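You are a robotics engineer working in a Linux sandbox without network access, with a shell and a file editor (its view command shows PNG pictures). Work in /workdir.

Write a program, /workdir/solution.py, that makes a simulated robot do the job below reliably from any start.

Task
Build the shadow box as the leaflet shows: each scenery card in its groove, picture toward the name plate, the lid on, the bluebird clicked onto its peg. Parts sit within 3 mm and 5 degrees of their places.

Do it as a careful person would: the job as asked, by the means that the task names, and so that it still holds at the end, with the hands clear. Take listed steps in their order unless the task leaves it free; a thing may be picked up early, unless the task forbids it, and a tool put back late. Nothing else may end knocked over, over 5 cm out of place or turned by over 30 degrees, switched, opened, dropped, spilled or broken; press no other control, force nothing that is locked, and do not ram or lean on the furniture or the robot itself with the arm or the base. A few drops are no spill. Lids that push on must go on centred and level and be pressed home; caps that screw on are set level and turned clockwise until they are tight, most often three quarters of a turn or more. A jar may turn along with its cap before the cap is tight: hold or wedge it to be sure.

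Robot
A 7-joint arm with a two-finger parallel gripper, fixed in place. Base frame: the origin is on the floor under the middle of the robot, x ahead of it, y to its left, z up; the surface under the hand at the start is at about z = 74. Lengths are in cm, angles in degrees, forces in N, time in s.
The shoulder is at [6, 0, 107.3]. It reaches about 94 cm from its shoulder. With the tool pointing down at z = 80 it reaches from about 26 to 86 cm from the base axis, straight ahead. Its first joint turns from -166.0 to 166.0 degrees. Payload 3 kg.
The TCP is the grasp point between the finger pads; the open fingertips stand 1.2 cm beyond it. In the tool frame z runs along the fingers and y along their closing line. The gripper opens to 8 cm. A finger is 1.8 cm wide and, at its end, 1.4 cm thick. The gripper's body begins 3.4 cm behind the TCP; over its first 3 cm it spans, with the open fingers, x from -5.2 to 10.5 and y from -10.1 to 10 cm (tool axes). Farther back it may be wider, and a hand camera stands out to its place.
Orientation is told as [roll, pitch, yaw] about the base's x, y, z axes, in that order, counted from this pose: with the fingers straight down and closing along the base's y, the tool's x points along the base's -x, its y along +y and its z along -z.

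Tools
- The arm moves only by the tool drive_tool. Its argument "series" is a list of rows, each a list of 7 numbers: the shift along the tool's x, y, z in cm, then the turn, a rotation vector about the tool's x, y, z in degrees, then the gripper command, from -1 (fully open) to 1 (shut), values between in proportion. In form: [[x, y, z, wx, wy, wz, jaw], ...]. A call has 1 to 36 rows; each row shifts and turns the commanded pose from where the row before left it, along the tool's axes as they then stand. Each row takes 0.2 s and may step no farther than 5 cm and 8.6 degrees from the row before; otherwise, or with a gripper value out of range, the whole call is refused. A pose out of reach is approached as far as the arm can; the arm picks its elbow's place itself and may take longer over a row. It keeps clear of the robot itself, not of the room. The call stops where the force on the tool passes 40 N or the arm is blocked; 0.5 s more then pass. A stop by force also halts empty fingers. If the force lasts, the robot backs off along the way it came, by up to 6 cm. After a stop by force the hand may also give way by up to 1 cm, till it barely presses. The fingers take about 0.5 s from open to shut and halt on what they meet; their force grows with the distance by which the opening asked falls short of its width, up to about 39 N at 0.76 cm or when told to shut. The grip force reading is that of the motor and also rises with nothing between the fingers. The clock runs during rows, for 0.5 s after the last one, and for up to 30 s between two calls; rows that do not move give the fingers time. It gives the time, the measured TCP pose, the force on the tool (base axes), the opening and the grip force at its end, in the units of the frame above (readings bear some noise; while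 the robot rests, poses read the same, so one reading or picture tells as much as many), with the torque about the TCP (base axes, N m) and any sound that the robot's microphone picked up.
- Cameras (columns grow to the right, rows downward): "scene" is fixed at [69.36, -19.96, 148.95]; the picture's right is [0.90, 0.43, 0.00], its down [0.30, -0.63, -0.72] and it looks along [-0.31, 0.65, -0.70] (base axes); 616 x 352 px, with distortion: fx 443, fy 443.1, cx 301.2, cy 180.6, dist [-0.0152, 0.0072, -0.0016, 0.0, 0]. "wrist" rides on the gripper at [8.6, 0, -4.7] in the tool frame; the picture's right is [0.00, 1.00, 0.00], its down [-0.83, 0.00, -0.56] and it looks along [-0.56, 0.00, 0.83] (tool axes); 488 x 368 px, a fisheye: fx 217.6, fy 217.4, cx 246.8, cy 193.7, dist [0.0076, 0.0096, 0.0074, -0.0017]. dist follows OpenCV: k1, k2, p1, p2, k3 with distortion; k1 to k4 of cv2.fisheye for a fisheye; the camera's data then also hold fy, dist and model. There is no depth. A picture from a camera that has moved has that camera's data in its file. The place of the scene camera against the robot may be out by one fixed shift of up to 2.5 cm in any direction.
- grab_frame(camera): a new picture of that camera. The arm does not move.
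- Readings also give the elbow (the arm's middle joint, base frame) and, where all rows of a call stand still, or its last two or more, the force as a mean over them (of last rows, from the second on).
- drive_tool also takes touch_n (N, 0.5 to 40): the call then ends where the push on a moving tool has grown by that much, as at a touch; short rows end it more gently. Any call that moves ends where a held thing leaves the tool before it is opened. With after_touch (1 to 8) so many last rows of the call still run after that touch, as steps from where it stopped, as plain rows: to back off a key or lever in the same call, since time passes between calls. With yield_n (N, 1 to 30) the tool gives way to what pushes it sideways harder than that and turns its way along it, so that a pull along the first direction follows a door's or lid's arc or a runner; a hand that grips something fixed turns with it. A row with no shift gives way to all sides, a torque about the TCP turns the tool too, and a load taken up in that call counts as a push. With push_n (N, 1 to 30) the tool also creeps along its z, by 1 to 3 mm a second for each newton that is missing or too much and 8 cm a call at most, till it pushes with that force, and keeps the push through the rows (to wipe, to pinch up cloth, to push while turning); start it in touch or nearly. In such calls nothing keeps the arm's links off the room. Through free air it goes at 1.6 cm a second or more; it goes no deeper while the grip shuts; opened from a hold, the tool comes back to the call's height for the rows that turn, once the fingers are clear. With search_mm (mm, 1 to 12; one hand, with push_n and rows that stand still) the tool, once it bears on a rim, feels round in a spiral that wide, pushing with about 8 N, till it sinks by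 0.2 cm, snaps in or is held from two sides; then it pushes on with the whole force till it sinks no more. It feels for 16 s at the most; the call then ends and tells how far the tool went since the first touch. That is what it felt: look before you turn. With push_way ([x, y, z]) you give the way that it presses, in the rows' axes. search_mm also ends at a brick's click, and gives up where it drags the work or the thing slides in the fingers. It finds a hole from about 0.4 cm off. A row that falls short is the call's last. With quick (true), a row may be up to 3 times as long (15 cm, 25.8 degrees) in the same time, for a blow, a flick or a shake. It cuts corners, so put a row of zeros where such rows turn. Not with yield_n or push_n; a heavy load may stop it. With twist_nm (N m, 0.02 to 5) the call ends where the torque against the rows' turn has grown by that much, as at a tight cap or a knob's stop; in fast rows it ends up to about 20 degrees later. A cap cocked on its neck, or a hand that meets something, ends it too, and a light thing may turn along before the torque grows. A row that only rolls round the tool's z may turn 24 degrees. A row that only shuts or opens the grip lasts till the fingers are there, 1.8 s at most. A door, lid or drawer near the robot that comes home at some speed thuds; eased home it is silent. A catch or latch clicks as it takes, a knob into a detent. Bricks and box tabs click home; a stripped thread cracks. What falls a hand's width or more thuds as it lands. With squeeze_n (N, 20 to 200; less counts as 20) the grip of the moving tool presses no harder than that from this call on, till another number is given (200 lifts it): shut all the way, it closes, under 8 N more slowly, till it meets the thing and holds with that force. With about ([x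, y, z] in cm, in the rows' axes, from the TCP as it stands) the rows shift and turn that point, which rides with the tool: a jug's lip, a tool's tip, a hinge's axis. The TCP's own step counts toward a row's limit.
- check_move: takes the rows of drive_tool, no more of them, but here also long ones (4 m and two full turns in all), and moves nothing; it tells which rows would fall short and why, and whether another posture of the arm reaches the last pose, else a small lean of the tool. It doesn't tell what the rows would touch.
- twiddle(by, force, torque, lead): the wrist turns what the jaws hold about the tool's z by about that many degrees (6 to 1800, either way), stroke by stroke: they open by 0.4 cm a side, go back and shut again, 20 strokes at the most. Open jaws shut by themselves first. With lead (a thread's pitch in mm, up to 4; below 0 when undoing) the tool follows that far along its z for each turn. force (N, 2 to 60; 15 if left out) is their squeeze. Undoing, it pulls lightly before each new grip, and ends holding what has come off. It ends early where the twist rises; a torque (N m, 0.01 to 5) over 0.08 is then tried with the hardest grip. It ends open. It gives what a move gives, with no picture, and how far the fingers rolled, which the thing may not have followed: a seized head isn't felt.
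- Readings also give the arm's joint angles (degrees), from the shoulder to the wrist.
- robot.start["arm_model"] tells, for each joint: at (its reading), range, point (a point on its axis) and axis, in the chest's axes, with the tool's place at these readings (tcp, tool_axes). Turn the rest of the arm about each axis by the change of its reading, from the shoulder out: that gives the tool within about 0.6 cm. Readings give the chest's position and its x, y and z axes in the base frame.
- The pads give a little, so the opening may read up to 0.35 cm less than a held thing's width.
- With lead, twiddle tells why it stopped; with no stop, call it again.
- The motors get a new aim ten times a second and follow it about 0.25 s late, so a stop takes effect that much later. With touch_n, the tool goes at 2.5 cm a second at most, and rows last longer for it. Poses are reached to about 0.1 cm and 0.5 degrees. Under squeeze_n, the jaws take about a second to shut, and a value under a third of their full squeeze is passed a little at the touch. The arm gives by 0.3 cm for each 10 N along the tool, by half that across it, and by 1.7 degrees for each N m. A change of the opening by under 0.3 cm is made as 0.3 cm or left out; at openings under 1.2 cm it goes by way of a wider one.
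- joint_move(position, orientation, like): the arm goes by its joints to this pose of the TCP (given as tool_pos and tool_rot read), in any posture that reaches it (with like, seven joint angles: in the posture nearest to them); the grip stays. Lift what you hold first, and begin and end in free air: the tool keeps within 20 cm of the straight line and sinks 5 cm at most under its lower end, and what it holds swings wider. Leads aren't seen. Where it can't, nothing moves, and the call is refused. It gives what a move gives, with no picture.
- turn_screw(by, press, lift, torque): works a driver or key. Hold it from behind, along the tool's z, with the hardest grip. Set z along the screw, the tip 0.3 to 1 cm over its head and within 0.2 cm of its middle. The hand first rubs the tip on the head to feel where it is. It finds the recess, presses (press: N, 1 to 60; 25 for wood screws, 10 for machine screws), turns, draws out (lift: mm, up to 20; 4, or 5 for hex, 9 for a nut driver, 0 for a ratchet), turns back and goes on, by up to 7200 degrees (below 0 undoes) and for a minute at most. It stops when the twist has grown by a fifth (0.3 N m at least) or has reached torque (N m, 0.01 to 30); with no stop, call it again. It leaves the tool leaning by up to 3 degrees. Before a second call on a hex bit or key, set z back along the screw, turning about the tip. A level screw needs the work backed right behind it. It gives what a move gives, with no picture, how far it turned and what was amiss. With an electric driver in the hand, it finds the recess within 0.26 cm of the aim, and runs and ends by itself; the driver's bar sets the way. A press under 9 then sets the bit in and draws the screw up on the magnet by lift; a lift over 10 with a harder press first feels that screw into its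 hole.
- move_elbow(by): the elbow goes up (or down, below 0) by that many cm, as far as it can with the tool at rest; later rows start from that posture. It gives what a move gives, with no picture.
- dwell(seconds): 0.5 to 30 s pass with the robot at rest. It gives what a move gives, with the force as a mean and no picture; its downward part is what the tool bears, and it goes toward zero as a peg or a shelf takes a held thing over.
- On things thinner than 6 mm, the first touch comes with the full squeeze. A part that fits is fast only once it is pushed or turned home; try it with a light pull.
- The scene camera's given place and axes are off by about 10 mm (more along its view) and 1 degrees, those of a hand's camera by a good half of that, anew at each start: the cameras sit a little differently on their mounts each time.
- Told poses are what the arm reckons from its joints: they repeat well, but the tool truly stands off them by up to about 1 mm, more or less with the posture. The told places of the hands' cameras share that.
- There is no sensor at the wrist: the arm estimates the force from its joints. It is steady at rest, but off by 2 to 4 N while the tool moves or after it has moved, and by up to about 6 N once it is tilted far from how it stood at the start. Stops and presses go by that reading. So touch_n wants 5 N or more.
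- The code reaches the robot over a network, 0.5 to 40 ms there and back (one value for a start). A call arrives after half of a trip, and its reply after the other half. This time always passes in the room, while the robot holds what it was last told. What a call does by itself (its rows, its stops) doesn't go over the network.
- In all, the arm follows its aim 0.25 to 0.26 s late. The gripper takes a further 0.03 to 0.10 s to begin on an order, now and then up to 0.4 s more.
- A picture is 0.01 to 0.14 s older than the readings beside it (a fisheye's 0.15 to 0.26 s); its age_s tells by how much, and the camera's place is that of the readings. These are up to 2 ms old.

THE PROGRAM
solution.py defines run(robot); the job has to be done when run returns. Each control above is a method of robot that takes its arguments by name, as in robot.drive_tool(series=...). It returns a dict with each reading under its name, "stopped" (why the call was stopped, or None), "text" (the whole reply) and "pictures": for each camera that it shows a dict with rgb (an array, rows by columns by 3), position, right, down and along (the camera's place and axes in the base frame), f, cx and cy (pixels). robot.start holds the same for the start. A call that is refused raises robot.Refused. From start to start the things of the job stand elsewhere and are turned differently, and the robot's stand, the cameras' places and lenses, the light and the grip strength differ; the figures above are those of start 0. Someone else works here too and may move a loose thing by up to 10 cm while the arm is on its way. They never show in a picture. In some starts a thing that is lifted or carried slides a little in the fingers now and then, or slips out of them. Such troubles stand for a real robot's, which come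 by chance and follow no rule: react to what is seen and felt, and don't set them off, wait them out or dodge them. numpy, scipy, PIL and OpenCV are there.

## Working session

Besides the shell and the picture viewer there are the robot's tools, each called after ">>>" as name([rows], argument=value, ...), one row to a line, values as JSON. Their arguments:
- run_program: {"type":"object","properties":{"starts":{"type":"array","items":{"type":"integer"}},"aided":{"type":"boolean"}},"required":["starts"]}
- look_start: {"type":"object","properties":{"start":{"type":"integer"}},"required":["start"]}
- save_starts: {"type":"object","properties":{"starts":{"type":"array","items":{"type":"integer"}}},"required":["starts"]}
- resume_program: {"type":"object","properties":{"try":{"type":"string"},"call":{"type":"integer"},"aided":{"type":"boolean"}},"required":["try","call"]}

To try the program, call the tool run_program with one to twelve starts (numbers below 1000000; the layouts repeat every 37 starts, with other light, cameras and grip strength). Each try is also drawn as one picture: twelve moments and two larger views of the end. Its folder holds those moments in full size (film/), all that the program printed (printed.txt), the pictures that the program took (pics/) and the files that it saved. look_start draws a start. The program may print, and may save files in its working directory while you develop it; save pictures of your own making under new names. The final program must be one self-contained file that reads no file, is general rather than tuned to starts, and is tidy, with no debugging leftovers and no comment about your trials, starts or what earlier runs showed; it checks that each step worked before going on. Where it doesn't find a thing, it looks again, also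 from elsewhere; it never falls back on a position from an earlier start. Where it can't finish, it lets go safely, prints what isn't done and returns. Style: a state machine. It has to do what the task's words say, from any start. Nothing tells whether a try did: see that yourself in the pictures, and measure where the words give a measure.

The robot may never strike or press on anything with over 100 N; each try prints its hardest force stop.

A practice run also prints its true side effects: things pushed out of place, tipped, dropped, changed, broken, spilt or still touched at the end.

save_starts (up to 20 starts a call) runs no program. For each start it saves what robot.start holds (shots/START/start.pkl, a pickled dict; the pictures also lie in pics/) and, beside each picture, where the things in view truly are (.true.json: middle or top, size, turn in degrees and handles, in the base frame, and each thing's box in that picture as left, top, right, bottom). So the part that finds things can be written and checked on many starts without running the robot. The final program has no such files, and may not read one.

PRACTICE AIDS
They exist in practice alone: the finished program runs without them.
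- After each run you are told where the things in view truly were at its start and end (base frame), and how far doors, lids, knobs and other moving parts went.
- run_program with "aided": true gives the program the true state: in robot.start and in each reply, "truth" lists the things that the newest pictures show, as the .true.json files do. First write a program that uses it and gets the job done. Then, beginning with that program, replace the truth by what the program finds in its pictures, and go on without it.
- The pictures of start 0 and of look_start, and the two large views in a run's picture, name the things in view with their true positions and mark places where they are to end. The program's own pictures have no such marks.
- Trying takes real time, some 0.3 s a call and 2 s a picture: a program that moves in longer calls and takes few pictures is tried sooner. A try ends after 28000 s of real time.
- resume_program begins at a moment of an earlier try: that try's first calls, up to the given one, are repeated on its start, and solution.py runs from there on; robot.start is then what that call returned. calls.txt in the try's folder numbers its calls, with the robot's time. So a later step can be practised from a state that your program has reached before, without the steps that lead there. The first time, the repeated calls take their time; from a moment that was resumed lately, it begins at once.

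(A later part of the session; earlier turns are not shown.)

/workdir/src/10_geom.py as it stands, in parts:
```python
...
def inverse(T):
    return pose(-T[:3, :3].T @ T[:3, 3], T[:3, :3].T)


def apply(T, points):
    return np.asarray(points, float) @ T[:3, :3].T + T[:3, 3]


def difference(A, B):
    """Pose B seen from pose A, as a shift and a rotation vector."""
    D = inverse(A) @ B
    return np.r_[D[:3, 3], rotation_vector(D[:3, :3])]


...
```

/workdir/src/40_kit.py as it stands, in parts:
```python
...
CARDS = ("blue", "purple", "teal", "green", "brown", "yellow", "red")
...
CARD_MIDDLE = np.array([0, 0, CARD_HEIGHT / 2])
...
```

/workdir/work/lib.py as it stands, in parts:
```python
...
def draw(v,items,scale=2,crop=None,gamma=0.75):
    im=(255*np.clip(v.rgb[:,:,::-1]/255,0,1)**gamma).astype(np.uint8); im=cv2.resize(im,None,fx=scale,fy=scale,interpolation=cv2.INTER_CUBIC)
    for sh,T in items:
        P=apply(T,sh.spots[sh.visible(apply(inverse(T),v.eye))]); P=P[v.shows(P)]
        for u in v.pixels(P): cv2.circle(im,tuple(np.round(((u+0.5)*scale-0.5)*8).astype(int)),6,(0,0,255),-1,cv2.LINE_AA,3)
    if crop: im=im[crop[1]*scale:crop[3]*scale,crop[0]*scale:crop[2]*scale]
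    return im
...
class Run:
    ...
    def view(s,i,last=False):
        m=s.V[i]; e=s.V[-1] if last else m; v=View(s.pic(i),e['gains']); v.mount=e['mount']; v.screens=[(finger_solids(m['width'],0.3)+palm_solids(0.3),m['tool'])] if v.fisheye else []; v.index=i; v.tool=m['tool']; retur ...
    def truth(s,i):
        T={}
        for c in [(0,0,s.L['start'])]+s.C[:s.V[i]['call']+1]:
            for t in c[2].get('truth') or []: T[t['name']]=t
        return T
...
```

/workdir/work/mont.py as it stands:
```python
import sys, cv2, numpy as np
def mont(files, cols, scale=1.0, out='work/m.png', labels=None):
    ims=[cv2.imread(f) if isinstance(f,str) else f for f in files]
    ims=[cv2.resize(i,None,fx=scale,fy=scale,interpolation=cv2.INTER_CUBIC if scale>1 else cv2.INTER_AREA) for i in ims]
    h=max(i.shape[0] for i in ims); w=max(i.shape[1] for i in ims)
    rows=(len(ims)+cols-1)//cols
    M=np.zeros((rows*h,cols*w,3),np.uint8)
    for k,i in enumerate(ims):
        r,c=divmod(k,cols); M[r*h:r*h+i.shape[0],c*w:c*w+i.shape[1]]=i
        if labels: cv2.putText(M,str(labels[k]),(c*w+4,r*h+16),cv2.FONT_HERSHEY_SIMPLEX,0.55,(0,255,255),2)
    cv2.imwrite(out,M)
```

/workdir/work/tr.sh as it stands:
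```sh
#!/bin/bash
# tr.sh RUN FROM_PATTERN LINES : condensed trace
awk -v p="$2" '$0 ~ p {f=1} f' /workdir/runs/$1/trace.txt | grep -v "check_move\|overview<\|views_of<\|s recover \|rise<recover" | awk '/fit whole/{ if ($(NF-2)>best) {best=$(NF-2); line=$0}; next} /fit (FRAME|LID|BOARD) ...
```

>>> run_program(starts=[5,9,10,16,2,3,4,7,8,12,13,14], aided=true)

```text
start 5: the program ran to its end; ended at 543 s after 305 calls; force stops 0; side effects: none; picture: runs/032_start5/film.png
truly, at the start (base frame, cm): shadow box frame middle [42.5, 38.0, 80.7], turned 138.0 degrees; blue scenery card middle [31.4, 77.2, 79.9], turned -47.0 degrees; purple scenery card middle [31.9, 55.9, 79.9], turned -47.0 degrees; teal scenery card middle [21.1, 67.7, 79.9], turned -47.0 degrees; green scenery card middle [42.2, 65.4, 79.9], turned -47.0 degrees; brown scenery card middle [26.7, 51.1, 79.9], turned -47.0 degrees; yellow scenery card middle [26.3, 72.4, 79.9], turned -47.0 degrees; red scenery card middle [36.9, 60.5, 79.9], turned -47.0 degrees; shadow box lid middle [65.4, 31.3, 77.1], turned -45.0 degrees; wooden bluebird middle [70.7, 12.5, 75.9], turned 102.0 degrees; shadow box project board middle [47.0, 44.7, 75.2], turned -47.0 degrees; shadow box leaflet middle [66.7, 69.1, 87.3], turned -43.0 degrees
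truly, at the end (base frame, cm): shadow box frame middle [42.5, 38.0, 80.7], turned 138.0 degrees; blue scenery card middle [56.5, 24.9, 76.0], turned -46.0 degrees; purple scenery card middle [38.6, 33.8, 81.5], turned 138.0 degrees; teal scenery card middle [40.2, 35.6, 81.5], turned 138.0 degrees; green scenery card middle [41.8, 37.4, 81.5], turned 138.0 degrees; brown scenery card middle [43.4, 39.2, 81.5], turned 138.0 degrees; yellow scenery card middle [45.0, 40.9, 81.5], turned 138.0 degrees; red scenery card middle [46.7, 42.7, 81.5], turned 138.0 degrees; shadow box lid middle [65.4, 31.3, 77.1], turned -45.0 degrees; wooden bluebird middle [70.7, 12.5, 75.9], turned 102.0 degrees; shadow box project board middle [47.0, 44.7, 75.2], turned -47.0 degrees
Not done: blue, lid, bird
SETBACKS [('slot_card', 'blue', 'stopped in row 6: the held thing left the tool; the commanded pose is '), ('pinch_card', 'blue', 'there is no way to take the card'), ('pinch_card', 'blue', 'there is no way to take the card'), ('pinch_card', 'blue', 'there is no way to take the card'), ('pinch_card', 'blue', 'there is no way to take the card'), ('pinch_card', 'blue', 'there is no way to take the card'), ('pinch_card', 'blue', 'there is no way to take the card'), ('pinch_card', 'blue', 'there is no way to take the card')] heard [('slot_card', 'thud')]
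cpu 82 s, calls 305, views 88

start 9: the program ran to its end; ended at 392 s after 218 calls; force stops 0; side effects: none; picture: runs/032_start9/film.png
truly, at the start (base frame, cm): shadow box frame middle [28.1, 52.7, 80.7], turned -45.0 degrees; blue scenery card middle [10.9, 84.2, 79.9], turned -45.0 degrees; purple scenery card middle [12.2, 63.0, 79.9], turned -45.0 degrees; teal scenery card middle [0.9, 74.3, 79.9], turned -45.0 degrees; green scenery card middle [22.1, 72.8, 79.9], turned -45.0 degrees; brown scenery card middle [7.1, 57.9, 79.9], turned -45.0 degrees; yellow scenery card middle [5.9, 79.3, 79.9], turned -45.0 degrees; red scenery card middle [17.0, 67.8, 79.9], turned -45.0 degrees; shadow box lid middle [43.9, 38.8, 77.1], turned -45.0 degrees; wooden bluebird middle [28.2, 28.9, 75.6], turned -73.0 degrees; shadow box project board middle [27.7, 52.3, 75.2], turned -45.0 degrees; shadow box leaflet middle [54.9, 67.7, 87.3], turned -50.0 degrees
truly, at the end (base frame, cm): shadow box frame middle [30.2, 51.8, 80.7], turned -52.0 degrees; blue scenery card middle [36.7, 56.7, 81.5], turned -52.0 degrees; purple scenery card middle [34.8, 55.2, 81.5], turned -52.0 degrees; teal scenery card middle [6.6, 68.6, 79.9], turned -45.0 degrees; green scenery card middle [22.2, 72.8, 79.9], turned -45.0 degrees; brown scenery card middle [7.1, 57.9, 79.9], turned -45.0 degrees; yellow scenery card middle [5.9, 79.3, 79.9], turned -45.0 degrees; red scenery card middle [17.0, 67.7, 79.9], turned -45.0 degrees; shadow box lid middle [43.9, 38.8, 77.1], turned -45.0 degrees; shadow box project board middle [27.7, 52.3, 75.2], turned -45.0 degrees
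Not done: teal, green, brown, yellow, red, lid, bird
SETBACKS [('slot_card', 'teal', 'the card jams in its groove'), ('slot_card', 'teal', 'the card jams in its groove'), ('slot_card', 'teal', 'the card jams in its groove'), ('slot_card', 'teal', 'the card jams in its groove'), ('slot_card', 'teal', 'the card jams in its groove'), ('slot_card', 'teal', 'the card jams in its groove'), ('slot_card', 'teal', 'the card jams in its groove'), ('slot_card', 'teal', 'the card jams in its groove')] heard []
cpu 56 s, calls 218, views 60

start 10: the program ran to its end; ended at 582 s after 298 calls; force stops 0; side effects: none; picture: runs/032_start10/film.png
truly, at the start (base frame, cm): shadow box frame middle [48.7, 48.8, 80.7], turned 126.0 degrees; blue scenery card middle [34.4, 81.5, 79.9], turned -47.0 degrees; purple scenery card middle [35.1, 60.3, 79.9], turned -47.0 degrees; teal scenery card middle [24.1, 72.0, 79.9], turned -47.0 degrees; green scenery card middle [45.3, 69.8, 79.9], turned -47.0 degrees; brown scenery card middle [29.8, 55.4, 79.9], turned -47.0 degrees; yellow scenery card middle [29.3, 76.7, 79.9], turned -47.0 degrees; red scenery card middle [40.0, 64.9, 79.9], turned -47.0 degrees; shadow box lid middle [75.7, 33.2, 77.1], turned -127.0 degrees; wooden bluebird middle [54.9, 36.2, 75.9], turned 107.0 degrees
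truly, at the end (base frame, cm): shadow box frame middle [48.7, 48.8, 80.7], turned 126.0 degrees; blue scenery card middle [42.1, 44.0, 81.5], turned 126.0 degrees; purple scenery card middle [44.1, 45.4, 81.5], turned 126.0 degrees; teal scenery card middle [46.0, 46.8, 81.5], turned 126.0 degrees; green scenery card middle [47.9, 48.3, 81.5], turned 126.0 degrees; brown scenery card middle [49.9, 49.6, 81.5], turned 126.0 degrees; yellow scenery card middle [51.9, 51.0, 81.5], turned 126.0 degrees; red scenery card middle [53.7, 52.5, 81.5], turned 126.0 degrees; shadow box lid middle [48.0, 48.2, 88.0], turned 126.0 degrees; wooden bluebird middle [48.0, 48.2, 91.1], turned 126.0 degrees; shadow box project board middle [50.2, 49.1, 75.2], turned -47.0 degrees; shadow box leaflet middle [70.7, 74.1, 87.3], turned -54.0 degrees
The shadow box is built.
SETBACKS [('set_down_bird', 'bird', 'stopped in row 5: the held thing left the tool; the commanded pose is ')] heard [('seek<peg_bird', 'snap')]
cpu 35 s, calls 298, views 74

start 16: the program ran to its end; ended at 410 s after 236 calls; force stops 0; side effects: none; picture: runs/032_start16/film.png
truly, at the start (base frame, cm): shadow box frame middle [29.5, 41.9, 80.7], turned -47.0 degrees; blue scenery card middle [15.0, 82.4, 79.9], turned -42.0 degrees; purple scenery card middle [17.3, 61.2, 79.9], turned -42.0 degrees; teal scenery card middle [5.5, 72.0, 79.9], turned -42.0 degrees; green scenery card middle [26.8, 71.6, 79.9], turned -42.0 degrees; brown scenery card middle [12.5, 55.9, 79.9], turned -42.0 degrees; yellow scenery card middle [10.3, 77.2, 79.9], turned -42.0 degrees; red scenery card middle [21.9, 66.2, 79.9], turned -42.0 degrees; shadow box lid middle [52.5, 38.8, 77.1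], turned -47.0 degrees; wooden bluebird middle [40.6, 28.0, 75.9], turned 94.0 degrees
truly, at the end (base frame, cm): shadow box frame middle [29.6, 41.9, 80.7], turned -47.0 degrees; blue scenery card middle [35.5, 47.5, 81.5], turned -47.0 degrees; purple scenery card middle [33.7, 45.8, 81.5], turned -47.0 degrees; teal scenery card middle [32.0, 44.1, 81.5], turned -47.0 degrees; green scenery card middle [30.2, 42.5, 81.5], turned -47.0 degrees; brown scenery card middle [28.6, 40.9, 81.5], turned -47.0 degrees; yellow scenery card middle [26.7, 39.3, 81.5], turned -47.0 degrees; red scenery card middle [24.9, 37.7, 81.5], turned -47.0 degrees; shadow box lid middle [30.3, 42.6, 88.0], turned -47.0 degrees; wooden bluebird middle [30.3, 42.6, 91.1], turned -47.0 degrees; shadow box project board middle [33.4, 51.3, 75.2], turned -42.0 degrees
The shadow box is built.
SETBACKS [] heard [('seek<peg_bird', 'snap')]
cpu 25 s, calls 236, views 63

start 2: the program ran to its end; ended at 498 s after 265 calls; force stops 0; side effects: none; picture: runs/032_start2/film.png
truly, at the start (base frame, cm): shadow box frame middle [44.0, 49.5, 80.7], turned 55.0 degrees; blue scenery card middle [23.9, 78.0, 79.9], turned -48.0 degrees; purple scenery card middle [24.3, 56.8, 79.9], turned -48.0 degrees; teal scenery card middle [13.5, 68.7, 79.9], turned -48.0 degrees; green scenery card middle [34.7, 66.2, 79.9], turned -48.0 degrees; brown scenery card middle [18.9, 52.0, 79.9], turned -48.0 degrees; yellow scenery card middle [18.8, 73.4, 79.9], turned -48.0 degrees; red scenery card middle [29.3, 61.3, 79.9], turned -48.0 degrees; shadow box lid middle [54.8, 31.1, 77.1], turned -48.0 degrees; wooden bluebird middle [66.1, 18.1, 75.9], turned -114.0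 degrees; shadow box project board middle [39.2, 45.4, 75.2], turned -48.0 degrees
truly, at the end (base frame, cm): shadow box frame middle [44.1, 49.5, 80.7], turned 55.0 degrees; blue scenery card middle [37.5, 54.2, 81.5], turned 55.0 degrees; purple scenery card middle [39.5, 52.8, 81.5], turned 55.0 degrees; teal scenery card middle [41.4, 51.4, 81.5], turned 55.0 degrees; green scenery card middle [43.4, 50.1, 81.5], turned 55.0 degrees; brown scenery card middle [45.4, 48.7, 81.5], turned 55.0 degrees; yellow scenery card middle [47.3, 47.4, 81.5], turned 55.0 degrees; red scenery card middle [49.3, 46.0, 81.5], turned 55.0 degrees; shadow box lid middle [43.3, 50.1, 88.0], turned 55.0 degrees; wooden bluebird middle [43.3, 50.1, 91.1], turned 55.0 degrees; shadow box project board middle [39.3, 45.4, 75.2], turned -48.0 degrees; shadow box leaflet middle [64.5, 67.5, 87.3], turned -39.0 degrees
The shadow box is built.
SETBACKS [('pick_lid', 'lid', 'the lid is not where it was'), ('seat_lid', 'lid', 'stopped in row 4: the held thing left the tool; the commanded pose is ')] heard [('feel<peg_bird', 'snap')]
cpu 37 s, calls 265, views 72

start 3: the program ran to its end; ended at 403 s after 235 calls; force stops 0; side effects: none; picture: runs/032_start3/film.png
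truly, at the start (base frame, cm): shadow box frame middle [46.4, 38.5, 80.7], turned -40.0 degrees; blue scenery card middle [28.4, 78.0, 79.9], turned -45.0 degrees; purple scenery card middle [29.8, 56.8, 79.9], turned -45.0 degrees; teal scenery card middle [18.5, 68.1, 79.9], turned -45.0 degrees; green scenery card middle [39.7, 66.6, 79.9], turned -45.0 degrees; brown scenery card middle [24.7, 51.7, 79.9], turned -45.0 degrees; yellow scenery card middle [23.5, 73.0, 79.9], turned -45.0 degrees; red scenery card middle [34.6, 61.6, 79.9], turned -45.0 degrees; shadow box lid middle [55.9, 19.6, 77.1], turned -134.0 degrees; wooden bluebird middle [72.7, 16.2, 75.9], turned 170.0 degrees; shadow box project board middle [45.3, 46.1, 75.2], turned -45.0 degrees
truly, at the end (base frame, cm): shadow box frame middle [46.4, 38.5, 80.7], turned -39.0 degrees; blue scenery card middle [51.7, 44.7, 81.5], turned -39.0 degrees; purple scenery card middle [50.1, 42.8, 81.5], turned -39.0 degrees; teal scenery card middle [48.5, 41.0, 81.5], turned -40.0 degrees; green scenery card middle [47.0, 39.1, 81.5], turned -39.0 degrees; brown scenery card middle [45.6, 37.3, 81.5], turned -39.0 degrees; yellow scenery card middle [44.0, 35.4, 81.5], turned -40.0 degrees; red scenery card middle [42.4, 33.6, 81.5], turned -40.0 degrees; shadow box lid middle [47.0, 39.2, 88.0], turned 141.0 degrees; wooden bluebird middle [47.0, 39.2, 91.1], turned -39.0 degrees; shadow box project board middle [45.3, 46.1, 75.2], turned -45.0 degrees; shadow box leaflet middle [69.0, 62.7, 87.3], turned -42.0 degrees
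The shadow box is built.
SETBACKS [] heard [('feel<peg_bird', 'snap')]
cpu 25 s, calls 235, views 63

start 4: the program ran to its end; ended at 431 s after 253 calls; force stops 0; side effects: none; picture: runs/032_start4/film.png
truly, at the start (base frame, cm): shadow box frame middle [34.4, 48.4, 80.7], turned -44.0 degrees; blue scenery card middle [16.4, 79.4, 79.9], turned -44.0 degrees; purple scenery card middle [18.2, 58.3, 79.9], turned -44.0 degrees; teal scenery card middle [6.7, 69.3, 79.9], turned -44.0 degrees; green scenery card middle [27.9, 68.4, 79.9], turned -44.0 degrees; brown scenery card middle [13.3, 53.1, 79.9], turned -44.0 degrees; yellow scenery card middle [11.5, 74.4, 79.9], turned -44.0 degrees; red scenery card middle [22.9, 63.2, 79.9], turned -44.0 degrees; shadow box lid middle [47.5, 32.6, 77.1], turned 58.0 degrees; wooden bluebird middle [64.0, 17.6, 75.6], turned -4.0 degrees
truly, at the end (base frame, cm): shadow box frame middle [34.5, 48.4, 80.7], turned -44.0 degrees; blue scenery card middle [40.1, 54.2, 81.5], turned -44.0 degrees; purple scenery card middle [38.4, 52.5, 81.5], turned -44.0 degrees; teal scenery card middle [36.8, 50.7, 81.5], turned -44.0 degrees; green scenery card middle [35.1, 49.0, 81.5], turned -44.0 degrees; brown scenery card middle [33.5, 47.2, 81.5], turned -44.0 degrees; yellow scenery card middle [31.7, 45.6, 81.5], turned -44.0 degrees; red scenery card middle [30.1, 43.8, 81.5], turned -44.0 degrees; shadow box lid middle [35.1, 49.0, 88.0], turned -44.0 degrees; wooden bluebird middle [35.1, 49.0, 91.1], turned -44.0 degrees; shadow box project board middle [34.0, 48.0, 75.2], turned -44.0 degrees; shadow box leaflet middle [54.8, 71.3, 87.3], turned -55.0 degrees
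The shadow box is built.
SETBACKS [] heard [('feel<peg_bird', 'snap')]
cpu 28 s, calls 253, views 67

start 7: the program ran to its end; ended at 383 s after 211 calls; force stops 0; side effects: none; picture: runs/032_start7/film.png
truly, at the start (base frame, cm): shadow box frame middle [43.3, 42.0, 80.7], turned -45.0 degrees; blue scenery card middle [25.8, 73.4, 79.9], turned -45.0 degrees; purple scenery card middle [27.3, 52.1, 79.9], turned -45.0 degrees; teal scenery card middle [15.9, 63.4, 79.9], turned -45.0 degrees; green scenery card middle [37.1, 62.1, 79.9], turned -45.0 degrees; brown scenery card middle [22.2, 47.1, 79.9], turned -45.0 degrees; yellow scenery card middle [20.9, 68.4, 79.9], turned -45.0 degrees; red scenery card middle [32.1, 57.0, 79.9], turned -45.0 degrees; shadow box lid middle [56.0, 26.9, 77.1], turned -44.0 degrees; wooden bluebird middle [59.6, 10.5, 75.9], turned -138.0 degrees
truly, at the end (base frame, cm): shadow box frame middle [45.8, 41.5, 80.7], turned -58.0 degrees; blue scenery card middle [52.7, 45.8, 81.5], turned -58.0 degrees; purple scenery card middle [50.7, 44.5, 81.5], turned -57.0 degrees; teal scenery card middle [22.0, 57.4, 79.9], turned -45.0 degrees; green scenery card middle [37.2, 62.1, 79.9], turned -45.0 degrees; brown scenery card middle [22.2, 47.0, 79.9], turned -45.0 degrees; yellow scenery card middle [20.9, 68.4, 79.9], turned -45.0 degrees; red scenery card middle [32.0, 56.9, 79.9], turned -45.0 degrees; shadow box lid middle [56.0, 26.9, 77.1], turned -44.0 degrees; wooden bluebird middle [59.6, 10.5, 75.9], turned -138.0 degrees; shadow box project board middle [42.9, 41.6, 75.2], turned -45.0 degrees
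Not done: teal, green, brown, yellow, red, lid, bird
SETBACKS [('slot_card', 'teal', 'the card jams in its groove'), ('slot_card', 'teal', 'the card jams in its groove'), ('slot_card', 'teal', 'the card jams in its groove'), ('slot_card', 'teal', 'the card jams in its groove'), ('slot_card', 'teal', 'the card jams in its groove'), ('slot_card', 'teal', 'the card jams in its groove'), ('slot_card', 'teal', 'the card jams in its groove'), ('slot_card', 'teal', 'the card jams in its groove')] heard []
cpu 55 s, calls 211, views 60

start 8: the program ran to its end; ended at 406 s after 235 calls; force stops 0; side effects: none; picture: runs/032_start8/film.png
truly, at the start (base frame, cm): shadow box frame middle [34.2, 50.7, 80.7], turned -47.0 degrees; blue scenery card middle [18.2, 82.8, 79.9], turned -47.0 degrees; purple scenery card middle [18.7, 61.5, 79.9], turned -47.0 degrees; teal scenery card middle [7.9, 73.3, 79.9], turned -47.0 degrees; green scenery card middle [29.0, 71.0, 79.9], turned -47.0 degrees; brown scenery card middle [13.4, 56.7, 79.9], turned -47.0 degrees; yellow scenery card middle [13.0, 78.1, 79.9], turned -47.0 degrees; red scenery card middle [23.7, 66.1, 79.9], turned -47.0 degrees; shadow box lid middle [46.1, 34.1, 77.1], turned -58.0 degrees; wooden bluebird middle [59.5, 21.0, 75.9], turned 143.0 degrees; shadow box project board middle [33.8, 50.3, 75.2], turned -47.0 degrees
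truly, at the end (base frame, cm): shadow box frame middle [34.3, 50.7, 80.7], turned -48.0 degrees; blue scenery card middle [40.3, 56.0, 81.5], turned -48.0 degrees; purple scenery card middle [38.6, 54.4, 81.5], turned -48.0 degrees; teal scenery card middle [36.7, 52.9, 81.5], turned -48.0 degrees; green scenery card middle [35.0, 51.2, 81.5], turned -48.0 degrees; brown scenery card middle [33.3, 49.6, 81.5], turned -48.0 degrees; yellow scenery card middle [31.4, 48.0, 81.5], turned -48.0 degrees; red scenery card middle [29.7, 46.4, 81.5], turned -48.0 degrees; shadow box lid middle [35.0, 51.3, 88.0], turned -48.0 degrees; wooden bluebird middle [35.0, 51.3, 91.1], turned -48.0 degrees; shadow box project board middle [33.8, 50.3, 75.2], turned -47.0 degrees; shadow box leaflet middle [57.9, 71.7, 87.3], turned -36.0 degrees
The shadow box is built.
SETBACKS [] heard [('press<press_bird', 'snap')]
cpu 25 s, calls 235, views 63

start 12: the program ran to its end; ended at 463 s after 250 calls; force stops 0; side effects: none; picture: runs/032_start12/film.png
truly, at the start (base frame, cm): shadow box frame middle [53.7, 27.8, 80.7], turned 51.0 degrees; blue scenery card middle [31.1, 69.8, 79.9], turned -45.0 degrees; purple scenery card middle [32.5, 48.5, 79.9], turned -45.0 degrees; teal scenery card middle [21.2, 59.9, 79.9], turned -45.0 degrees; green scenery card middle [42.4, 58.5, 79.9], turned -45.0 degrees; brown scenery card middle [27.4, 43.5, 79.9], turned -45.0 degrees; yellow scenery card middle [26.1, 64.8, 79.9], turned -45.0 degrees; red scenery card middle [37.3, 53.4, 79.9], turned -45.0 degrees; shadow box lid middle [78.9, 9.2, 77.1], turned 169.0 degrees; wooden bluebird middle [53.6, 9.3, 75.5], turned -115.0 degrees; shadow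 box project board middle [48.0, 38.0, 75.2], turned -45.0 degrees
truly, at the end (base frame, cm): shadow box frame middle [54.4, 27.4, 80.7], turned 53.0 degrees; blue scenery card middle [47.9, 32.3, 81.5], turned 53.0 degrees; purple scenery card middle [49.9, 30.8, 81.5], turned 53.0 degrees; teal scenery card middle [51.8, 29.3, 81.5], turned 53.0 degrees; green scenery card middle [53.7, 27.9, 81.5], turned 53.0 degrees; brown scenery card middle [55.6, 26.5, 81.5], turned 53.0 degrees; yellow scenery card middle [57.5, 25.0, 81.5], turned 53.0 degrees; red scenery card middle [59.4, 23.6, 81.5], turned 53.0 degrees; shadow box lid middle [53.8, 27.9, 88.0], turned -127.0 degrees; wooden bluebird middle [53.8, 27.9, 91.1], turned 53.0 degrees; shadow box project board middle [48.1, 38.0, 75.2], turned -45.0 degrees; shadow box leaflet middle [63.4, 64.0, 87.3], turned -40.0 degrees
The shadow box is built.
SETBACKS [] heard [('seek<peg_bird', 'snap')]
cpu 28 s, calls 250, views 67

start 13: the program ran to its end; ended at 680 s after 386 calls; force stops 0; side effects: none; picture: runs/032_start13/film.png
truly, at the start (base frame, cm): shadow box frame middle [46.1, 56.0, 80.7], turned -56.0 degrees; blue scenery card middle [26.0, 84.4, 79.9], turned -45.0 degrees; purple scenery card middle [27.6, 63.2, 79.9], turned -45.0 degrees; teal scenery card middle [16.2, 74.4, 79.9], turned -45.0 degrees; green scenery card middle [37.4, 73.2, 79.9], turned -45.0 degrees; brown scenery card middle [22.5, 58.1, 79.9], turned -45.0 degrees; yellow scenery card middle [21.1, 79.4, 79.9], turned -45.0 degrees; red scenery card middle [32.3, 68.0, 79.9], turned -45.0 degrees; shadow box lid middle [54.6, 33.2, 77.1], turned -148.0 degrees; wooden bluebird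 middle [74.1, 29.1, 75.9], turned 50.0 degrees; shadow box project board middle [43.2, 52.7, 75.2], turned -45.0 degrees
truly, at the end (base frame, cm): shadow box frame middle [45.9, 55.8, 80.7], turned -55.0 degrees; blue scenery card middle [52.6, 60.5, 81.5], turned -56.0 degrees; purple scenery card middle [50.6, 59.0, 81.5], turned -55.0 degrees; teal scenery card middle [48.6, 57.7, 81.5], turned -55.0 degrees; green scenery card middle [46.7, 56.3, 81.5], turned -56.0 degrees; brown scenery card middle [44.8, 54.9, 81.5], turned -55.0 degrees; yellow scenery card middle [42.7, 53.5, 81.5], turned -55.0 degrees; red scenery card middle [40.7, 52.3, 81.5], turned -55.0 degrees; shadow box lid middle [46.7, 56.4, 88.0], turned 124.0 degrees; wooden bluebird middle [46.7, 56.4, 91.1], turned -55.0 degrees; shadow box project board middle [43.0, 52.4, 75.2], turned -44.0 degrees; shadow box leaflet middle [62.7, 80.6, 87.3], turned -51.0 degrees
The shadow box is built.
SETBACKS [('pick_card', 'red', 'the card is not in its stand'), ('pick_card', 'red', 'the card is not in its stand'), ('pick_card', 'red', 'the card is not in its stand'), ('set_down_bird', 'bird', 'stopped in row 7: the held thing left the tool; the commanded pose is '), ('set_down_bird', 'bird', 'stopped in row 7: the held thing left the tool; the commanded pose is ')] heard [('set_down_bird', 'thud'), ('set_down_bird', 'thud'), ('feel<peg_bird', 'snap')]
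cpu 75 s, calls 386, views 103

start 14: the program ran to its end; ended at 403 s after 227 calls; force stops 0; side effects: none; picture: runs/032_start14/film.png
truly, at the start (base frame, cm): shadow box frame middle [59.2, -1.4, 80.7], turned -6.0 degrees; blue scenery card middle [73.3, 34.1, 79.9], turned -89.0 degrees; purple scenery card middle [59.5, 17.9, 79.9], turned -89.0 degrees; teal scenery card middle [59.3, 33.9, 79.9], turned -89.0 degrees; green scenery card middle [73.5, 18.1, 79.9], turned -89.0 degrees; brown scenery card middle [52.3, 17.9, 79.9], turned -89.0 degrees; yellow scenery card middle [66.3, 34.0, 79.9], turned -89.0 degrees; red scenery card middle [66.3, 18.0, 79.9], turned -89.0 degrees; shadow box lid middle [65.4, -21.5, 77.1], turned -89.0 degrees; wooden bluebird middle [61.1, -39.9, 75.9], turned -55.0 degrees; shadow box project board middle [63.2, -0.5, 75.2], turned -89.0 degrees
truly, at the end (base frame, cm): shadow box frame middle [59.2, -1.4, 80.7], turned -5.0 degrees; blue scenery card middle [60.0, 6.7, 81.5], turned -5.0 degrees; purple scenery card middle [59.7, 4.3, 81.5], turned -5.0 degrees; teal scenery card middle [59.4, 1.9, 81.5], turned -5.0 degrees; green scenery card middle [59.3, -0.5, 81.5], turned -5.0 degrees; brown scenery card middle [59.0, -2.9, 81.5], turned -5.0 degrees; yellow scenery card middle [58.9, -5.3, 81.5], turned -5.0 degrees; red scenery card middle [58.5, -7.7, 81.5], turned -5.0 degrees; shadow box lid middle [59.2, -0.5, 88.0], turned 175.0 degrees; wooden bluebird middle [59.2, -0.5, 91.1], turned -6.0 degrees; shadow box project board middle [63.2, -0.5, 75.2], turned -89.0 degrees
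The shadow box is built.
SETBACKS [] heard [('feel<peg_bird', 'snap')]
cpu 25 s, calls 227, views 63
```

```bash
cd /workdir; work/tr.sh 032_start7 'pick_card teal' 36 | cut -c1-220; grep -h HELD runs/032_start*/trace.txt | awk '{print}' | head -0
```

```text
== [7] pick_card teal @62
#64 114s pick_card 13r  p[11.34, 58.87, 92.2] r[0.0, 0.2, 135.4] F[0.6, 0.3, 0.9] w7.97 q7 -48.2  
#66 115s pick_card 4r  p[14.26, 61.67, 91.19] r[0.3, -0.1, 134.9] F[0.4, 0.3, -0.5] w7.97 q7 -50.5  
  fit teal v[21, 22] pick_card at [15.93 63.49 74.97] yaw -44.87 lean 0.41 moved [-0.06  0.03  0.06  0.41 -0.   -0.1 ] score 0.89 n 428
#68 117s take<pick_card 6r  p[15.93, 63.49, 87.26] r[-0.1, 0.2, 135.0] F[0.8, 0.7, 0.6] w2.44 q7 -51.7  
#69 119s feel<take<pick_card 6r {t: 8.0} p[15.94, 63.5, 84.3] r[-0.1, 0.2, 135.0] F[-0.1, 0.5, 1.8] w2.44 q7 -51.3  
#70 121s grip<shut_on<take 7r {sq: 20} p[15.93, 63.47, 84.28] r[0.0, 0.2, 135.0] F[-0.6, 0.2, 1.5] w0.2 q7 -51.4  
#71 123s grip<shut_on<take 5r {sq: 200} p[15.93, 63.47, 84.28] r[0.0, 0.2, 135.0] F[-0.6, 0.1, 1.5] w0.2 q7 -51.4  
#72 125s pick_card 7r  p[15.94, 63.48, 86.46] r[-0.1, 0.2, 135.0] F[0.4, 1.1, -1.3] w0.2 q7 -51.4  
== [8] slot_card teal @72
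#73 128s slot_card 16r  p[42.88, 47.3, 98.92] r[-0.1, 0.0, 135.2] F[0.7, 1.6, -0.3] w0.2 q7 -84.0  
  fit FRAME v[23] fit_frame<track_frame<slot_card at [43.97 42.66 74.96] yaw -44.78 lean 0.03 moved [-0.    0.    0.    0.02  0.01 -0.  ] score 0.78 n 1440
  fit held v[23] fit_line<fit_held_card<fit_held_card at [42.9  47.34 89.62] yaw -44.99 lean 0.39 moved [-0.    0.    0.    0.15 -0.   -0.23] score 0.88 n 254
  fit held v[23] fit_line<fit_held_card<fit_held_card at [42.8  47.45 89.52] yaw -44.93 lean 0.38 moved [ 0.    0.01 -0.   -0.01  0.    0.06] score 0.87 n 253
   HELD [-0.16  0.01 -0.1   0.14 -0.   -0.17] 0.87
#75 130s slot_card 5r  p[45.79, 44.28, 97.87] r[0.2, 0.3, 135.3] F[-0.6, 0.8, 0.1] w0.2 q7 -88.0  
  fit FRAME v[24] fit_frame<track_frame<slot_card at [43.95 42.69 74.98] yaw -44.77 lean 0.03 moved [-0.    0.    0.    0.01  0.01  0.01] score 0.83 n 1126
#77 134s feel<slot_card 13r {t: 10} p[45.75, 44.4, 95.7] r[0.1, 0.6, 135.2] F[-0.7, 2.4, 1.5] w0.2 q7 -87.5 TOUCH@13
#78 135s feel<slot_card 4r {t: 10} p[45.75, 44.29, 95.62] r[0.2, 0.4, 135.7] F[-0.6, 2.1, 2.0] w0.2 q7 -88.2 TOUCH@4
#79 141s seek<slot_card 10r {'push_n': 9, 'search_mm': 3, 'push_way': [-0.006981260297961552, -0.0034905663505110304, 0.9999695385116512]} p[45.11, 44.94, 94.76] r[0.1, 4.5, 135.5] F[0.0, 0.7, 0.2] w0
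#80 142s seek<slot_card 3r  p[45.11, 44.92, 95.0] r[0.1, 4.5, 135.6] F[-0.5, 0.5, 0.1] w0.2 q7 -82.9  
#81 144s feel<slot_card 18r {t: 10} p[45.09, 45.0, 94.1] r[0.1, 4.9, 135.5] F[1.1, 1.1, -0.2] w0.2 q7 -82.2 TOUCH@5
#82 145s feel<slot_card 17r {t: 10} p[45.11, 44.99, 93.74] r[0.0, 4.9, 135.4] F[0.9, 0.7, -0.4] w0.2 q7 -82.1 TOUCH@4
#83 146s feel<slot_card 16r {t: 10} p[45.11, 44.98, 93.19] r[0.0, 4.6, 135.3] F[-2.0, 2.5, 1.8] w0.2 q7 -82.2 TOUCH@4
#84 148s feel<slot_card 15r {t: 10} p[45.12, 44.95, 92.04] r[0.2, 4.6, 135.7] F[-3.6, 3.1, 3.0] w0.2 q7 -82.5 TOUCH@5
#85 150s rise<slot_card 7r  p[45.27, 44.75, 96.92] r[0.2, 4.4, 135.8] F[0.5, 0.8, -0.8] w0.2 q7 -83.2  
!! SETBACK slot_card teal the card jams in its groove
teal: the card jams in its groove
== [9] recover teal @85
  fit BOARD v[25, 26, 27] fitted<track_board<recover at [42.94 41.64 74.93] yaw -44.80 lean 0.07 moved [ 0.    0.03  0.02  0.05  0.06 -0.03] score 0.95 n 1331
== [10] slot_card teal @94
#95 169s slot_card 12r  p[43.02, 47.08, 99.22] r[0.3, 0.1, 134.8] F[1.2, -0.7, 0.2] w0.2 q7 -83.4  
  fit FRAME v[28] fit_frame<track_frame<slot_card at [44.05 42.64 74.95] yaw -45.06 lean 0.02 moved [-0.    0.01 -0.    0.01  0.    0.  ] score 0.75 n 1405
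  fit held v[28] fit_line<fit_held_card<fit_held_card at [42.89 47.18 89.82] yaw -45.54 lean 0.14 moved [-0.    0.03  0.    0.21  0.   -0.2 ] score 0.47 n 257
  fit held v[28] fit_line<fit_held_card<fit_held_card at [43.39 46.67 89.82] yaw -45.52 lean 3.97 moved [ 0.   -0.    0.    0.07  0.    0.03] score 0.46 n 259
   HELD [ 0.72  0.03  0.    0.27 -4.09 -0.18] 0.46
```

```bash
cd /workdir; for s in 5 9 10 16 2 3 4 7 8 12 13 14; do echo -n "$s: "; grep -E 'HELD' runs/032_start$s/trace.txt | head -8 | tr -d '[]' | awk '{printf "(%s %s %s) ", $2,$4,$6}'; echo; done; cat work/t42.py; cat work/t43.py
```

```text
5: (-0.11 -0.35 -0.01) (-0.08 -1.18 -0.02) (-0.04 -0.01 0.) (-0.04 0.29 0.01) (-0.12 -0.11 -0.) (0.02 0.38 0.01) 
9: (0.62 0.01 -0.01) (-0.02 0.01 0.) (-0.04 -0.11 -0.) (0. 0. -0.) (0. 0. -0.) (0. 0. -0.) (0. 0. -0.) (0. 0. -0.) 
10: (0.08 0.02 -0.) (-0.02 0.01 0.) (-0.01 -0.06 -0.) (0.27 0.02 -0.) (-0.05 -0.08 -0.) (-0.04 0.01 0.) (-0.08 -0.08 -0.) 
16: (-0.11 -0.05 -0.) (-0.06 -0.16 -0.) (-0.1 -0.21 -0.) (-0.06 -0.16 -0.) (-0.07 -0. 0.) (-0.03 -0.13 -0.) (-0.08 -0.21 -0.) 
2: (0.25 0.12 0.) (-0.11 -0.07 -0.) (-0.05 -0.03 -0.) (-0.05 -1.37 -0.02) (-0.02 -0.01 -0.) (-0.13 -0.13 -0.) (-0.1 -0.06 -0.) 
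3: (0.22 0.04 0.) (-0.01 -0.09 -0.) (-0.07 0.12 0.) (-0.02 -0.05 0.) (-0.08 0. 0.) (-0.14 -0.04 0.) (-0.03 -0.07 -0.) 
4: (-0.14 -0.01 0.) (-0.07 -0.1 -0.) (-0.07 -0.08 -0.) (-0.04 -0.01 0.) (0.1 -1.24 -0.02) (-0.14 0.01 0.) (-0.18 0.09 0.) 
7: (-0.07 -0.04 -0.) (-0.13 -0.09 -0.) (-0.16 -0.1 -0.) (0.72 0. -4.09) (0. 0. -0.) (0. 0. -0.) (0. 0. 0.) (0. -0. 0.) 
8: (-0.08 0.02 0.) (-0.02 -0.03 0.) (-0.03 -0.09 -0.) (-0.02 -0.03 0.) (-0.02 -0.01 0.) (-0.06 -0.04 0.) (-0.08 -0.14 -0.) 
12: (-0.03 0.05 0.) (-0.07 -0.06 -0.) (-0.14 -0.1 -0.) (0.03 -0.09 0.) (-0.03 0.64 -0.01) (-0.1 -0.03 0.) (0.01 -0.12 0.) 
13: (-0.04 0.01 -0.) (0.01 -1.74 -0.03) (-0.05 -0.08 -0.) (-0.2 -0.01 0.) (-0.04 0.01 0.) (-0.15 -1.08 -0.02) (0.08 -0.64 0.01) 
14: (-0.01 0.06 0.) (-0.09 -0.04 -0.) (-0.06 -0.03 -0.) (0.01 0.08 0.) (-0.06 -0.01 0.) (-0.12 -0.05 0.) (-0.05 0.03 0.) 
from lib import *
S=pickle.load(open('held.pkl','rb'))
def mk(s):
    v=View.__new__(View); vars(v).update(s['view']); v.rgb=np.float32(v.rgb); return v
def true_card(s):
    c=apply(inverse(s['tool']),s['t']['centre']); H=s['held'].copy()
    th=s['t']['tilt'] if s['t']['tilt']>2 else 0
    th=np.copysign(th,c[0])
    R=pose(axes=rotation((0,th,0))@H[:3,:3])
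    return s['tool']@pose((c[0],0,c[2]))@R@pose(-CARD_MIDDLE)
ANG=np.arange(0,95,0.125)
def strip(s,v):
    tool=s['tool']; e=apply(inverse(tool),v.eye)
    a=np.radians(ANG); d=np.c_[-np.sin(a),0*a,np.cos(a)]
    P=e[None,None]*(1,1,1)+8*d[:,None]+(np.arange(-30,31)*0.02-e[1]*0.9)[None,:,None]*np.array([0,1,0])
    return v.sample(v.pixels(apply(tool,P))),e
if __name__=='__main__':
    pick=[s for s in S if (s['run'],s['i']) in [('014_start12',18),('014_start12',38),('014_start5',28),('023_start7',104),('031_start17',23),('031_start29',38),('031_start30',38),('031_start30',42),('031_start9',17),('031_start9',18),('031_start9',23),('031_start9',28),('031_start9',84)]]+S[::31]
    ims=[]
    for s in pick:
        v=mk(s); im,e=strip(s,v); im=np.uint8(255*np.clip(im[:,:,::-1]/255,0,1)**0.75).copy()
        C=apply(inverse(s['tool'])@true_card(s),grid((-6.5,6.5),0,(0,10)))-e
        for c in C:
            k=int(round(np.degrees(np.arctan2(-c[0],c[2]))/0.125)); cv2.line(im,(0,k),(10,k),(0,0,255),1)
        ims.append(np.pad(im,((0,0),(0,4),(0,0))))
    cv2.imwrite('a.png',np.hstack(ims)); print(len(ims))
from t42 import *
out=[]
for k,s in enumerate(S):
    if s['run']=='031_start16' and s['col']=='brown': continue
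    if s['col']=='blue' and s['run'][:3] in('023','024'): continue
    if k and S[k-1]['run']==s['run'] and S[k-1]['i']==s['i']-1: continue
    v=mk(s); card=s['tool']@s['held']
    seen=fit_held_card(v,card,s['col']); T=true_card(s)
    d=difference(T,seen.pose); d0=difference(T,card)
    out.append(np.r_[d[0],d[2],d[4],d0[0],d0[2]])
    if abs(d[0])>0.2 or abs(d[2])>0.3 or abs(d[4])>1.5 or seen.score<0.55: print(s['run'],s['i'],s['col'],'err',d[[0,2,4]],'before',d0[[0,2,4]],'tilt',s['t']['tilt'],round(seen.score,2))
out=np.array(out); print(len(out),np.median(out,0),np.percentile(np.abs(out),90,axis=0))
```

```bash
cd /workdir/work; cat lib.py | head -70; cat > t60.py <<'E'
from lib import *
import glob
rows=[]
for d in sorted(glob.glob('/workdir/runs/03[12]_start*')):
    name=os.path.basename(d); r=Run(name)
    C=r.C
    for k,(st,n,blob) in enumerate(r.L['states']):
        if st!='slot_card': continue
        n1=r.L['states'][k+1][1] if k+1<len(r.L['states']) else len(C)
        vs=[i for i,m in enumerate(r.V) if n<=m['call']<n1]
        if len(vs)!=2: continue
        snap=pickle.loads(blob); 
        seeks=[c for c in C[n:n1] if 'seek' in c[3]]
        col=[c for c in CARDS if c not in snap['bench']['placed'] and c not in snap['job']['boxed_in']][0]
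        m=r.V[vs[1]]; T=r.truth(vs[1]); t=T.get(col+' scenery card'); f=T.get('shadow box frame')
        h0=snap['bench']['held']; h1=m['held']
        if t is None or f is None: continue
        fr=m['frame']; ax=fr[:3,0]
        ex=(np.array(t['centre'])-f['centre'])@ax
        est=(apply(m['tool']@h1,CARD_MIDDLE)-fr[:3,3])@ax
        rows.append((name,col,difference(h0,h1)[0],ex,est,len(seeks)>0,h1[0,0]))
        if seeks or abs(ex)>0.2: print(name,col,'corr %.2f true x %.2f est %.2f'%rows[-1][2:5],'SEEK' if seeks else '', 'spin',round(h1[0,0]))
for p in('031','032'):
    A=np.array([r[2:] for r in rows if r[0][:3]==p],float); s=A[:,4]
    print(p,len(A),'seeks',A[:,3].sum(),'corr*s med',np.median(A[:,0]*s),'true*s med',np.median((A[:,1]-A[:,2])*s),'mad',np.median(np.abs((A[:,1]-A[:,2])*s-np.median((A[:,1]-A[:,2])*s))), 'corr med',np.median(A[:,0]),'true med',np.median(A[:,1]-A[:,2]))
E
python3 t60.py
```

```text
import sys,pickle,json,glob,time
sys.path.insert(0,'/workdir/work')
for _f in sorted(glob.glob('/workdir/src/*.py')): exec(compile(open(_f).read(),_f,'exec'))
from mont import mont
np.set_printoptions(suppress=True,linewidth=200,precision=2)
def draw(v,items,scale=2,crop=None,gamma=0.75):
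    im=(255*np.clip(v.rgb[:,:,::-1]/255,0,1)**gamma).astype(np.uint8); im=cv2.resize(im,None,fx=scale,fy=scale,interpolation=cv2.INTER_CUBIC)
    for sh,T in items:
        P=apply(T,sh.spots[sh.visible(apply(inverse(T),v.eye))]); P=P[v.shows(P)]
        for u in v.pixels(P): cv2.circle(im,tuple(np.round(((u+0.5)*scale-0.5)*8).astype(int)),6,(0,0,255),-1,cv2.LINE_AA,3)
    if crop: im=im[crop[1]*scale:crop[3]*scale,crop[0]*scale:crop[2]*scale]
    return im
def start_truth(i):
    T={}
    for c in ('scene','wrist'):
        for t in json.load(open(f'/workdir/shots/{i%37}/pics/000_{c}.true.json'))['things']: T[t['name']]=t
    bl=T['blue scenery card']; T['B']=flat(*bl['centre'][:2],74.9,bl['yaw'])@shift(34.5,-10.5)
    return T
class Run:
    def __init__(s,name):
        d=sorted(glob.glob(f'/workdir/runs/{name}')+glob.glob(f'/workdir/runs/{name}_*'))[0]; s.dir=d; s.L=pickle.load(open(d+'/log.pkl','rb')); s.V=s.L['views']; s.F=s.L['fits']; s.C=s.L['calls']
    def pic(s,i):
        p=dict(list(s.C[s.V[i]['call']][2]['pictures'].values())[0]); p['rgb']=cv2.imdecode(p['rgb'],1); return p
    def view(s,i,last=False):
        m=s.V[i]; e=s.V[-1] if last else m; v=View(s.pic(i),e['gains']); v.mount=e['mount']; v.screens=[(finger_solids(m['width'],0.3)+palm_solids(0.3),m['tool'])] if v.fisheye else []; v.index=i; v.tool=m['tool']; return v
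    def truth(s,i):
        T={}
        for c in [(0,0,s.L['start'])]+s.C[:s.V[i]['call']+1]:
            for t in c[2].get('truth') or []: T[t['name']]=t
        return T
    def sheet(s,idx,cols=4,scale=0.8,out='/workdir/work/a.png',crop=None):
        mont([draw(s.view(i,True),[],1,crop) for i in idx],cols,scale,out,[f"{i} {s.V[i]['where'].split('<')[0]}" for i in idx])
def tool_of(r): return pose(r['tool_pos'],Rotation.from_euler('xyz',r['tool_rot'],degrees=True).as_matrix()@DOWN)
def cmd_errors(r,first=0,last=999):
    aim=tool_of(r.L['start'])
    for n,(name,k,out,w) in enumerate(r.C):
        if name!='drive_tool': continue
        a0=aim
        for row in k['series']: aim=aim@nudge(np.array(row[:6]))
        T=tool_of(out)
        if out['stopped']: aim=T
        if first<=n<=last: print(n+1,w[:22].ljust(22),'move',difference(a0,aim).round(2),'err',difference(aim,T).round(2),np.array(out['joint angles']))Traceback (most recent call last):
  File "/workdir/work/t60.py", line 5, in <module>
    name=os.path.basename(d); r=Run(name)
         ^^
NameError: name 'os' is not defined. Did you forget to import 'os'?
```

```bash
cd /workdir/work; sed -i 's/^import sys,pickle,json,glob,time/import os,sys,pickle,json,glob,time/' lib.py; python3 t60.py
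```

```text
031_start16 brown corr -0.08 true x -21.81 est 0.09  spin -1
031_start30 blue corr -0.08 true x 0.20 est -0.01  spin 1
031_start30 yellow corr 0.12 true x -0.06 est 0.04 SEEK spin 1
031_start5 brown corr -0.06 true x -0.03 est -0.07 SEEK spin 1
031_start9 purple corr 0.20 true x -0.23 est -0.05 SEEK spin 1
031_start9 purple corr 0.00 true x -0.65 est 0.07 SEEK spin 1
031_start9 purple corr 0.00 true x -1.62 est 0.05  spin 1
031_start9 purple corr 0.00 true x -2.16 est 0.06  spin 1
031_start9 purple corr 0.00 true x -1.81 est 0.03  spin 1
031_start9 purple corr 0.00 true x -1.98 est 0.06  spin 1
031_start9 purple corr 0.00 true x -2.75 est -0.02  spin 1
032_start3 blue corr 0.22 true x 0.20 est 0.07  spin 1
032_start7 teal corr -0.16 true x 0.08 est -0.01 SEEK spin 1
032_start7 teal corr 0.00 true x 2.26 est 0.00  spin 1
032_start7 teal corr 0.00 true x 3.10 est -0.01  spin 1
032_start7 teal corr 0.00 true x 3.03 est -0.05  spin 1
032_start7 teal corr 0.00 true x 2.98 est -0.09  spin 1
032_start7 teal corr 0.00 true x 3.00 est -0.08  spin 1
032_start7 teal corr 0.00 true x 3.05 est 0.03  spin 1
032_start7 teal corr 0.00 true x 2.98 est 0.05  spin 1
032_start9 teal corr 0.00 true x 2.24 est -0.05  spin 1
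032_start9 teal corr 0.00 true x 2.76 est -0.02  spin 1
032_start9 teal corr 0.00 true x 2.68 est -0.04  spin 1
032_start9 teal corr 0.00 true x 2.74 est -0.04  spin 1
032_start9 teal corr 0.00 true x 2.81 est 0.07  spin 1
032_start9 teal corr 0.00 true x 2.62 est 0.10  spin 1
032_start9 teal corr -0.00 true x 2.48 est -0.02  spin 1
031 88 seeks 4.0 corr*s med -0.02008223342603284 true*s med 0.03282864630038032 mad 0.04628376886217049 corr med -0.019765306784236852 true med 0.028360132776109114
032 89 seeks 1.0 corr*s med -0.04203106778556847 true*s med 0.06728753891844469 mad 0.048867142827535515 corr med -0.04096693668779061 true med 0.05818781645432988
```

```bash
cd /workdir; work/tr.sh 032_start9 'pick_card teal' 22 | cut -c1-200; cd work; cat > t61.py <<'E'
from lib import *
for name in ('032_start7','032_start9'):
    r=Run(name)
    vs=[i for i,m in enumerate(r.V) if m['held'] is not None and len(m['placed'])==2 and 'slot_card' in m['where']][:4]
    for i in vs:
        m=r.V[i]; t=r.truth(i)['teal scenery card']; print(name,i,apply(inverse(m['tool']),t['centre']),t.get('tilt'),apply(m['held'],CARD_MIDDLE))
    globals()[name[-6:]]=[draw(r.view(i),[],2,(150,40,350,368)) for i in vs[:3]]
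mont(start7+start9,6,0.66,'a.png')
E
python3 t61.py
```

```text
== [9] pick_card teal @70
#72 130s pick_card 13r  p[-3.76, 69.79, 92.07] r[0.2, 0.0, 134.5] F[-0.4, -0.7, -0.5] w8.0 q7 -31.9  
#74 131s pick_card 4r  p[-0.95, 72.54, 91.11] r[-0.3, 0.1, 135.0] F[-0.6, -1.4, 0.8] w8.0 q7 -34.8  
  fit teal v[21, 22] pick_card at [ 0.81 74.41 74.93] yaw -45.49 lean 0.23 moved [-0.08  0.03  0.11  0.23 -0.01 -0.2 ] score 0.78 n 424
#76 133s take<pick_card 6r  p[0.84, 74.42, 87.28] r[0.1, -0.1, 134.5] F[0.8, -2.3, 0.2] w2.4 q7 -36.1  
#77 135s feel<take<pick_card 7r {t: 8.0} p[0.81, 74.41, 84.2] r[0.1, -0.1, 134.5] F[1.9, -1.6, 1.3] w2.4 q7 -35.8  
#78 137s grip<shut_on<take 7r {sq: 20} p[0.81, 74.41, 84.22] r[0.1, -0.1, 134.5] F[2.1, -1.5, 1.6] w0.19 q7 -35.8  
#79 139s grip<shut_on<take 5r {sq: 200} p[0.81, 74.41, 84.22] r[0.1, -0.1, 134.5] F[2.2, -1.7, 2.2] w0.19 q7 -35.8  
#80 141s pick_card 7r  p[0.86, 74.43, 86.39] r[0.1, -0.1, 134.5] F[1.1, -0.1, -2.1] w0.19 q7 -36.7  
== [10] slot_card teal @80
#81 144s slot_card 16r  p[27.45, 57.86, 98.98] r[0.0, 0.0, 134.7] F[-0.1, -0.5, -0.1] w0.19 q7 -63.8  
  fit FRAME v[23] fit_frame<track_frame<slot_card at [28.64 53.38 74.89] yaw -45.29 lean 0.01 moved [ 0.    0.    0.   -0.01  0.   -0.  ] score 0.75 n 1371
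  fit held v[23] fit_line<fit_held_card<fit_held_card at [27.4  57.84 89.69] yaw -45.48 lean 0.08 moved [-0.   -0.04 -0.    0.06 -0.   -0.15] score 0.98 n 191
  fit held v[23] fit_line<fit_held_card<fit_held_card at [27.37 57.87 89.58] yaw -45.48 lean 0.08 moved [-0. -0. -0. -0. -0. -0.] score 0.98 n 191
   HELD [-0.04 -0.04 -0.11  0.05 -0.   -0.15] 0.98
#83 146s slot_card 5r  p[30.41, 55.08, 97.84] r[0.0, 0.0, 134.7] F[-0.7, -0.3, 0.3] w0.19 q7 -67.6  
  fit FRAME v[24] fit_frame<track_frame<slot_card at [28.67 53.33 74.89] yaw -45.27 lean 0.01 moved [ 0.    0.    0.   -0.   -0.01  0.  ] score 0.83 n 1131
#85 150s feel<slot_card 13r {t: 10} p[30.3, 55.11, 95.58] r[-0.1, 0.0, 134.6] F[-2.2, 0.6, 1.6] w0.19 q7 -67.1 TOUCH@13
#86 151s feel<slot_card 4r {t: 10} p[30.38, 55.1, 95.0] r[-0.2, 0.1, 134.9] F[-3.1, 2.1, 6.5] w0.19 q7 -67.3  
#87 152s feel<slot_card 19r {t: 10} p[30.18, 55.32, 94.48] r[-0.3, 0.1, 135.0] F[-3.1, 1.6, 4.6] w0.19 q7 -67.0 TOUCH@4
#88 154s feel<slot_card 18r {t: 10} p[30.12, 55.37, 92.89] r[-0.6, 0.1, 134.9] F[-2.8, 1.2, 2.7] w0.19 q7 -66.4 TOUCH@6
#89 156s feel<slot_card 14r {t: 10} p[30.21, 55.38, 92.38] r[-0.4, 0.3, 134.7] F[-2.1, 0.7, 2.4] w0.19 q7 -66.1 TOUCH@4
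032_start7 23 [-0.1  -0.05  4.33] 0 [-0.03  0.    4.31]
032_start7 24 [-0.11  0.02  4.29] 0 [-0.19  0.    4.41]
032_start7 28 [1.99 0.03 3.53] 29 [-0.19  0.    4.41]
032_start7 29 [2.07 0.   3.53] 29 [-0.19  0.    4.41]
032_start9 23 [ 0.18 -0.07  4.38] 0 [0.01 0.   4.29]
032_start9 24 [ 0.12 -0.02  4.33] 0 [-0.03  0.05  4.4 ]
032_start9 28 [2.3  0.01 3.22] 32 [-0.03  0.05  4.4 ]
032_start9 29 [ 2.25 -0.03  3.18] 33 [-0.03  0.05  4.4 ]
```

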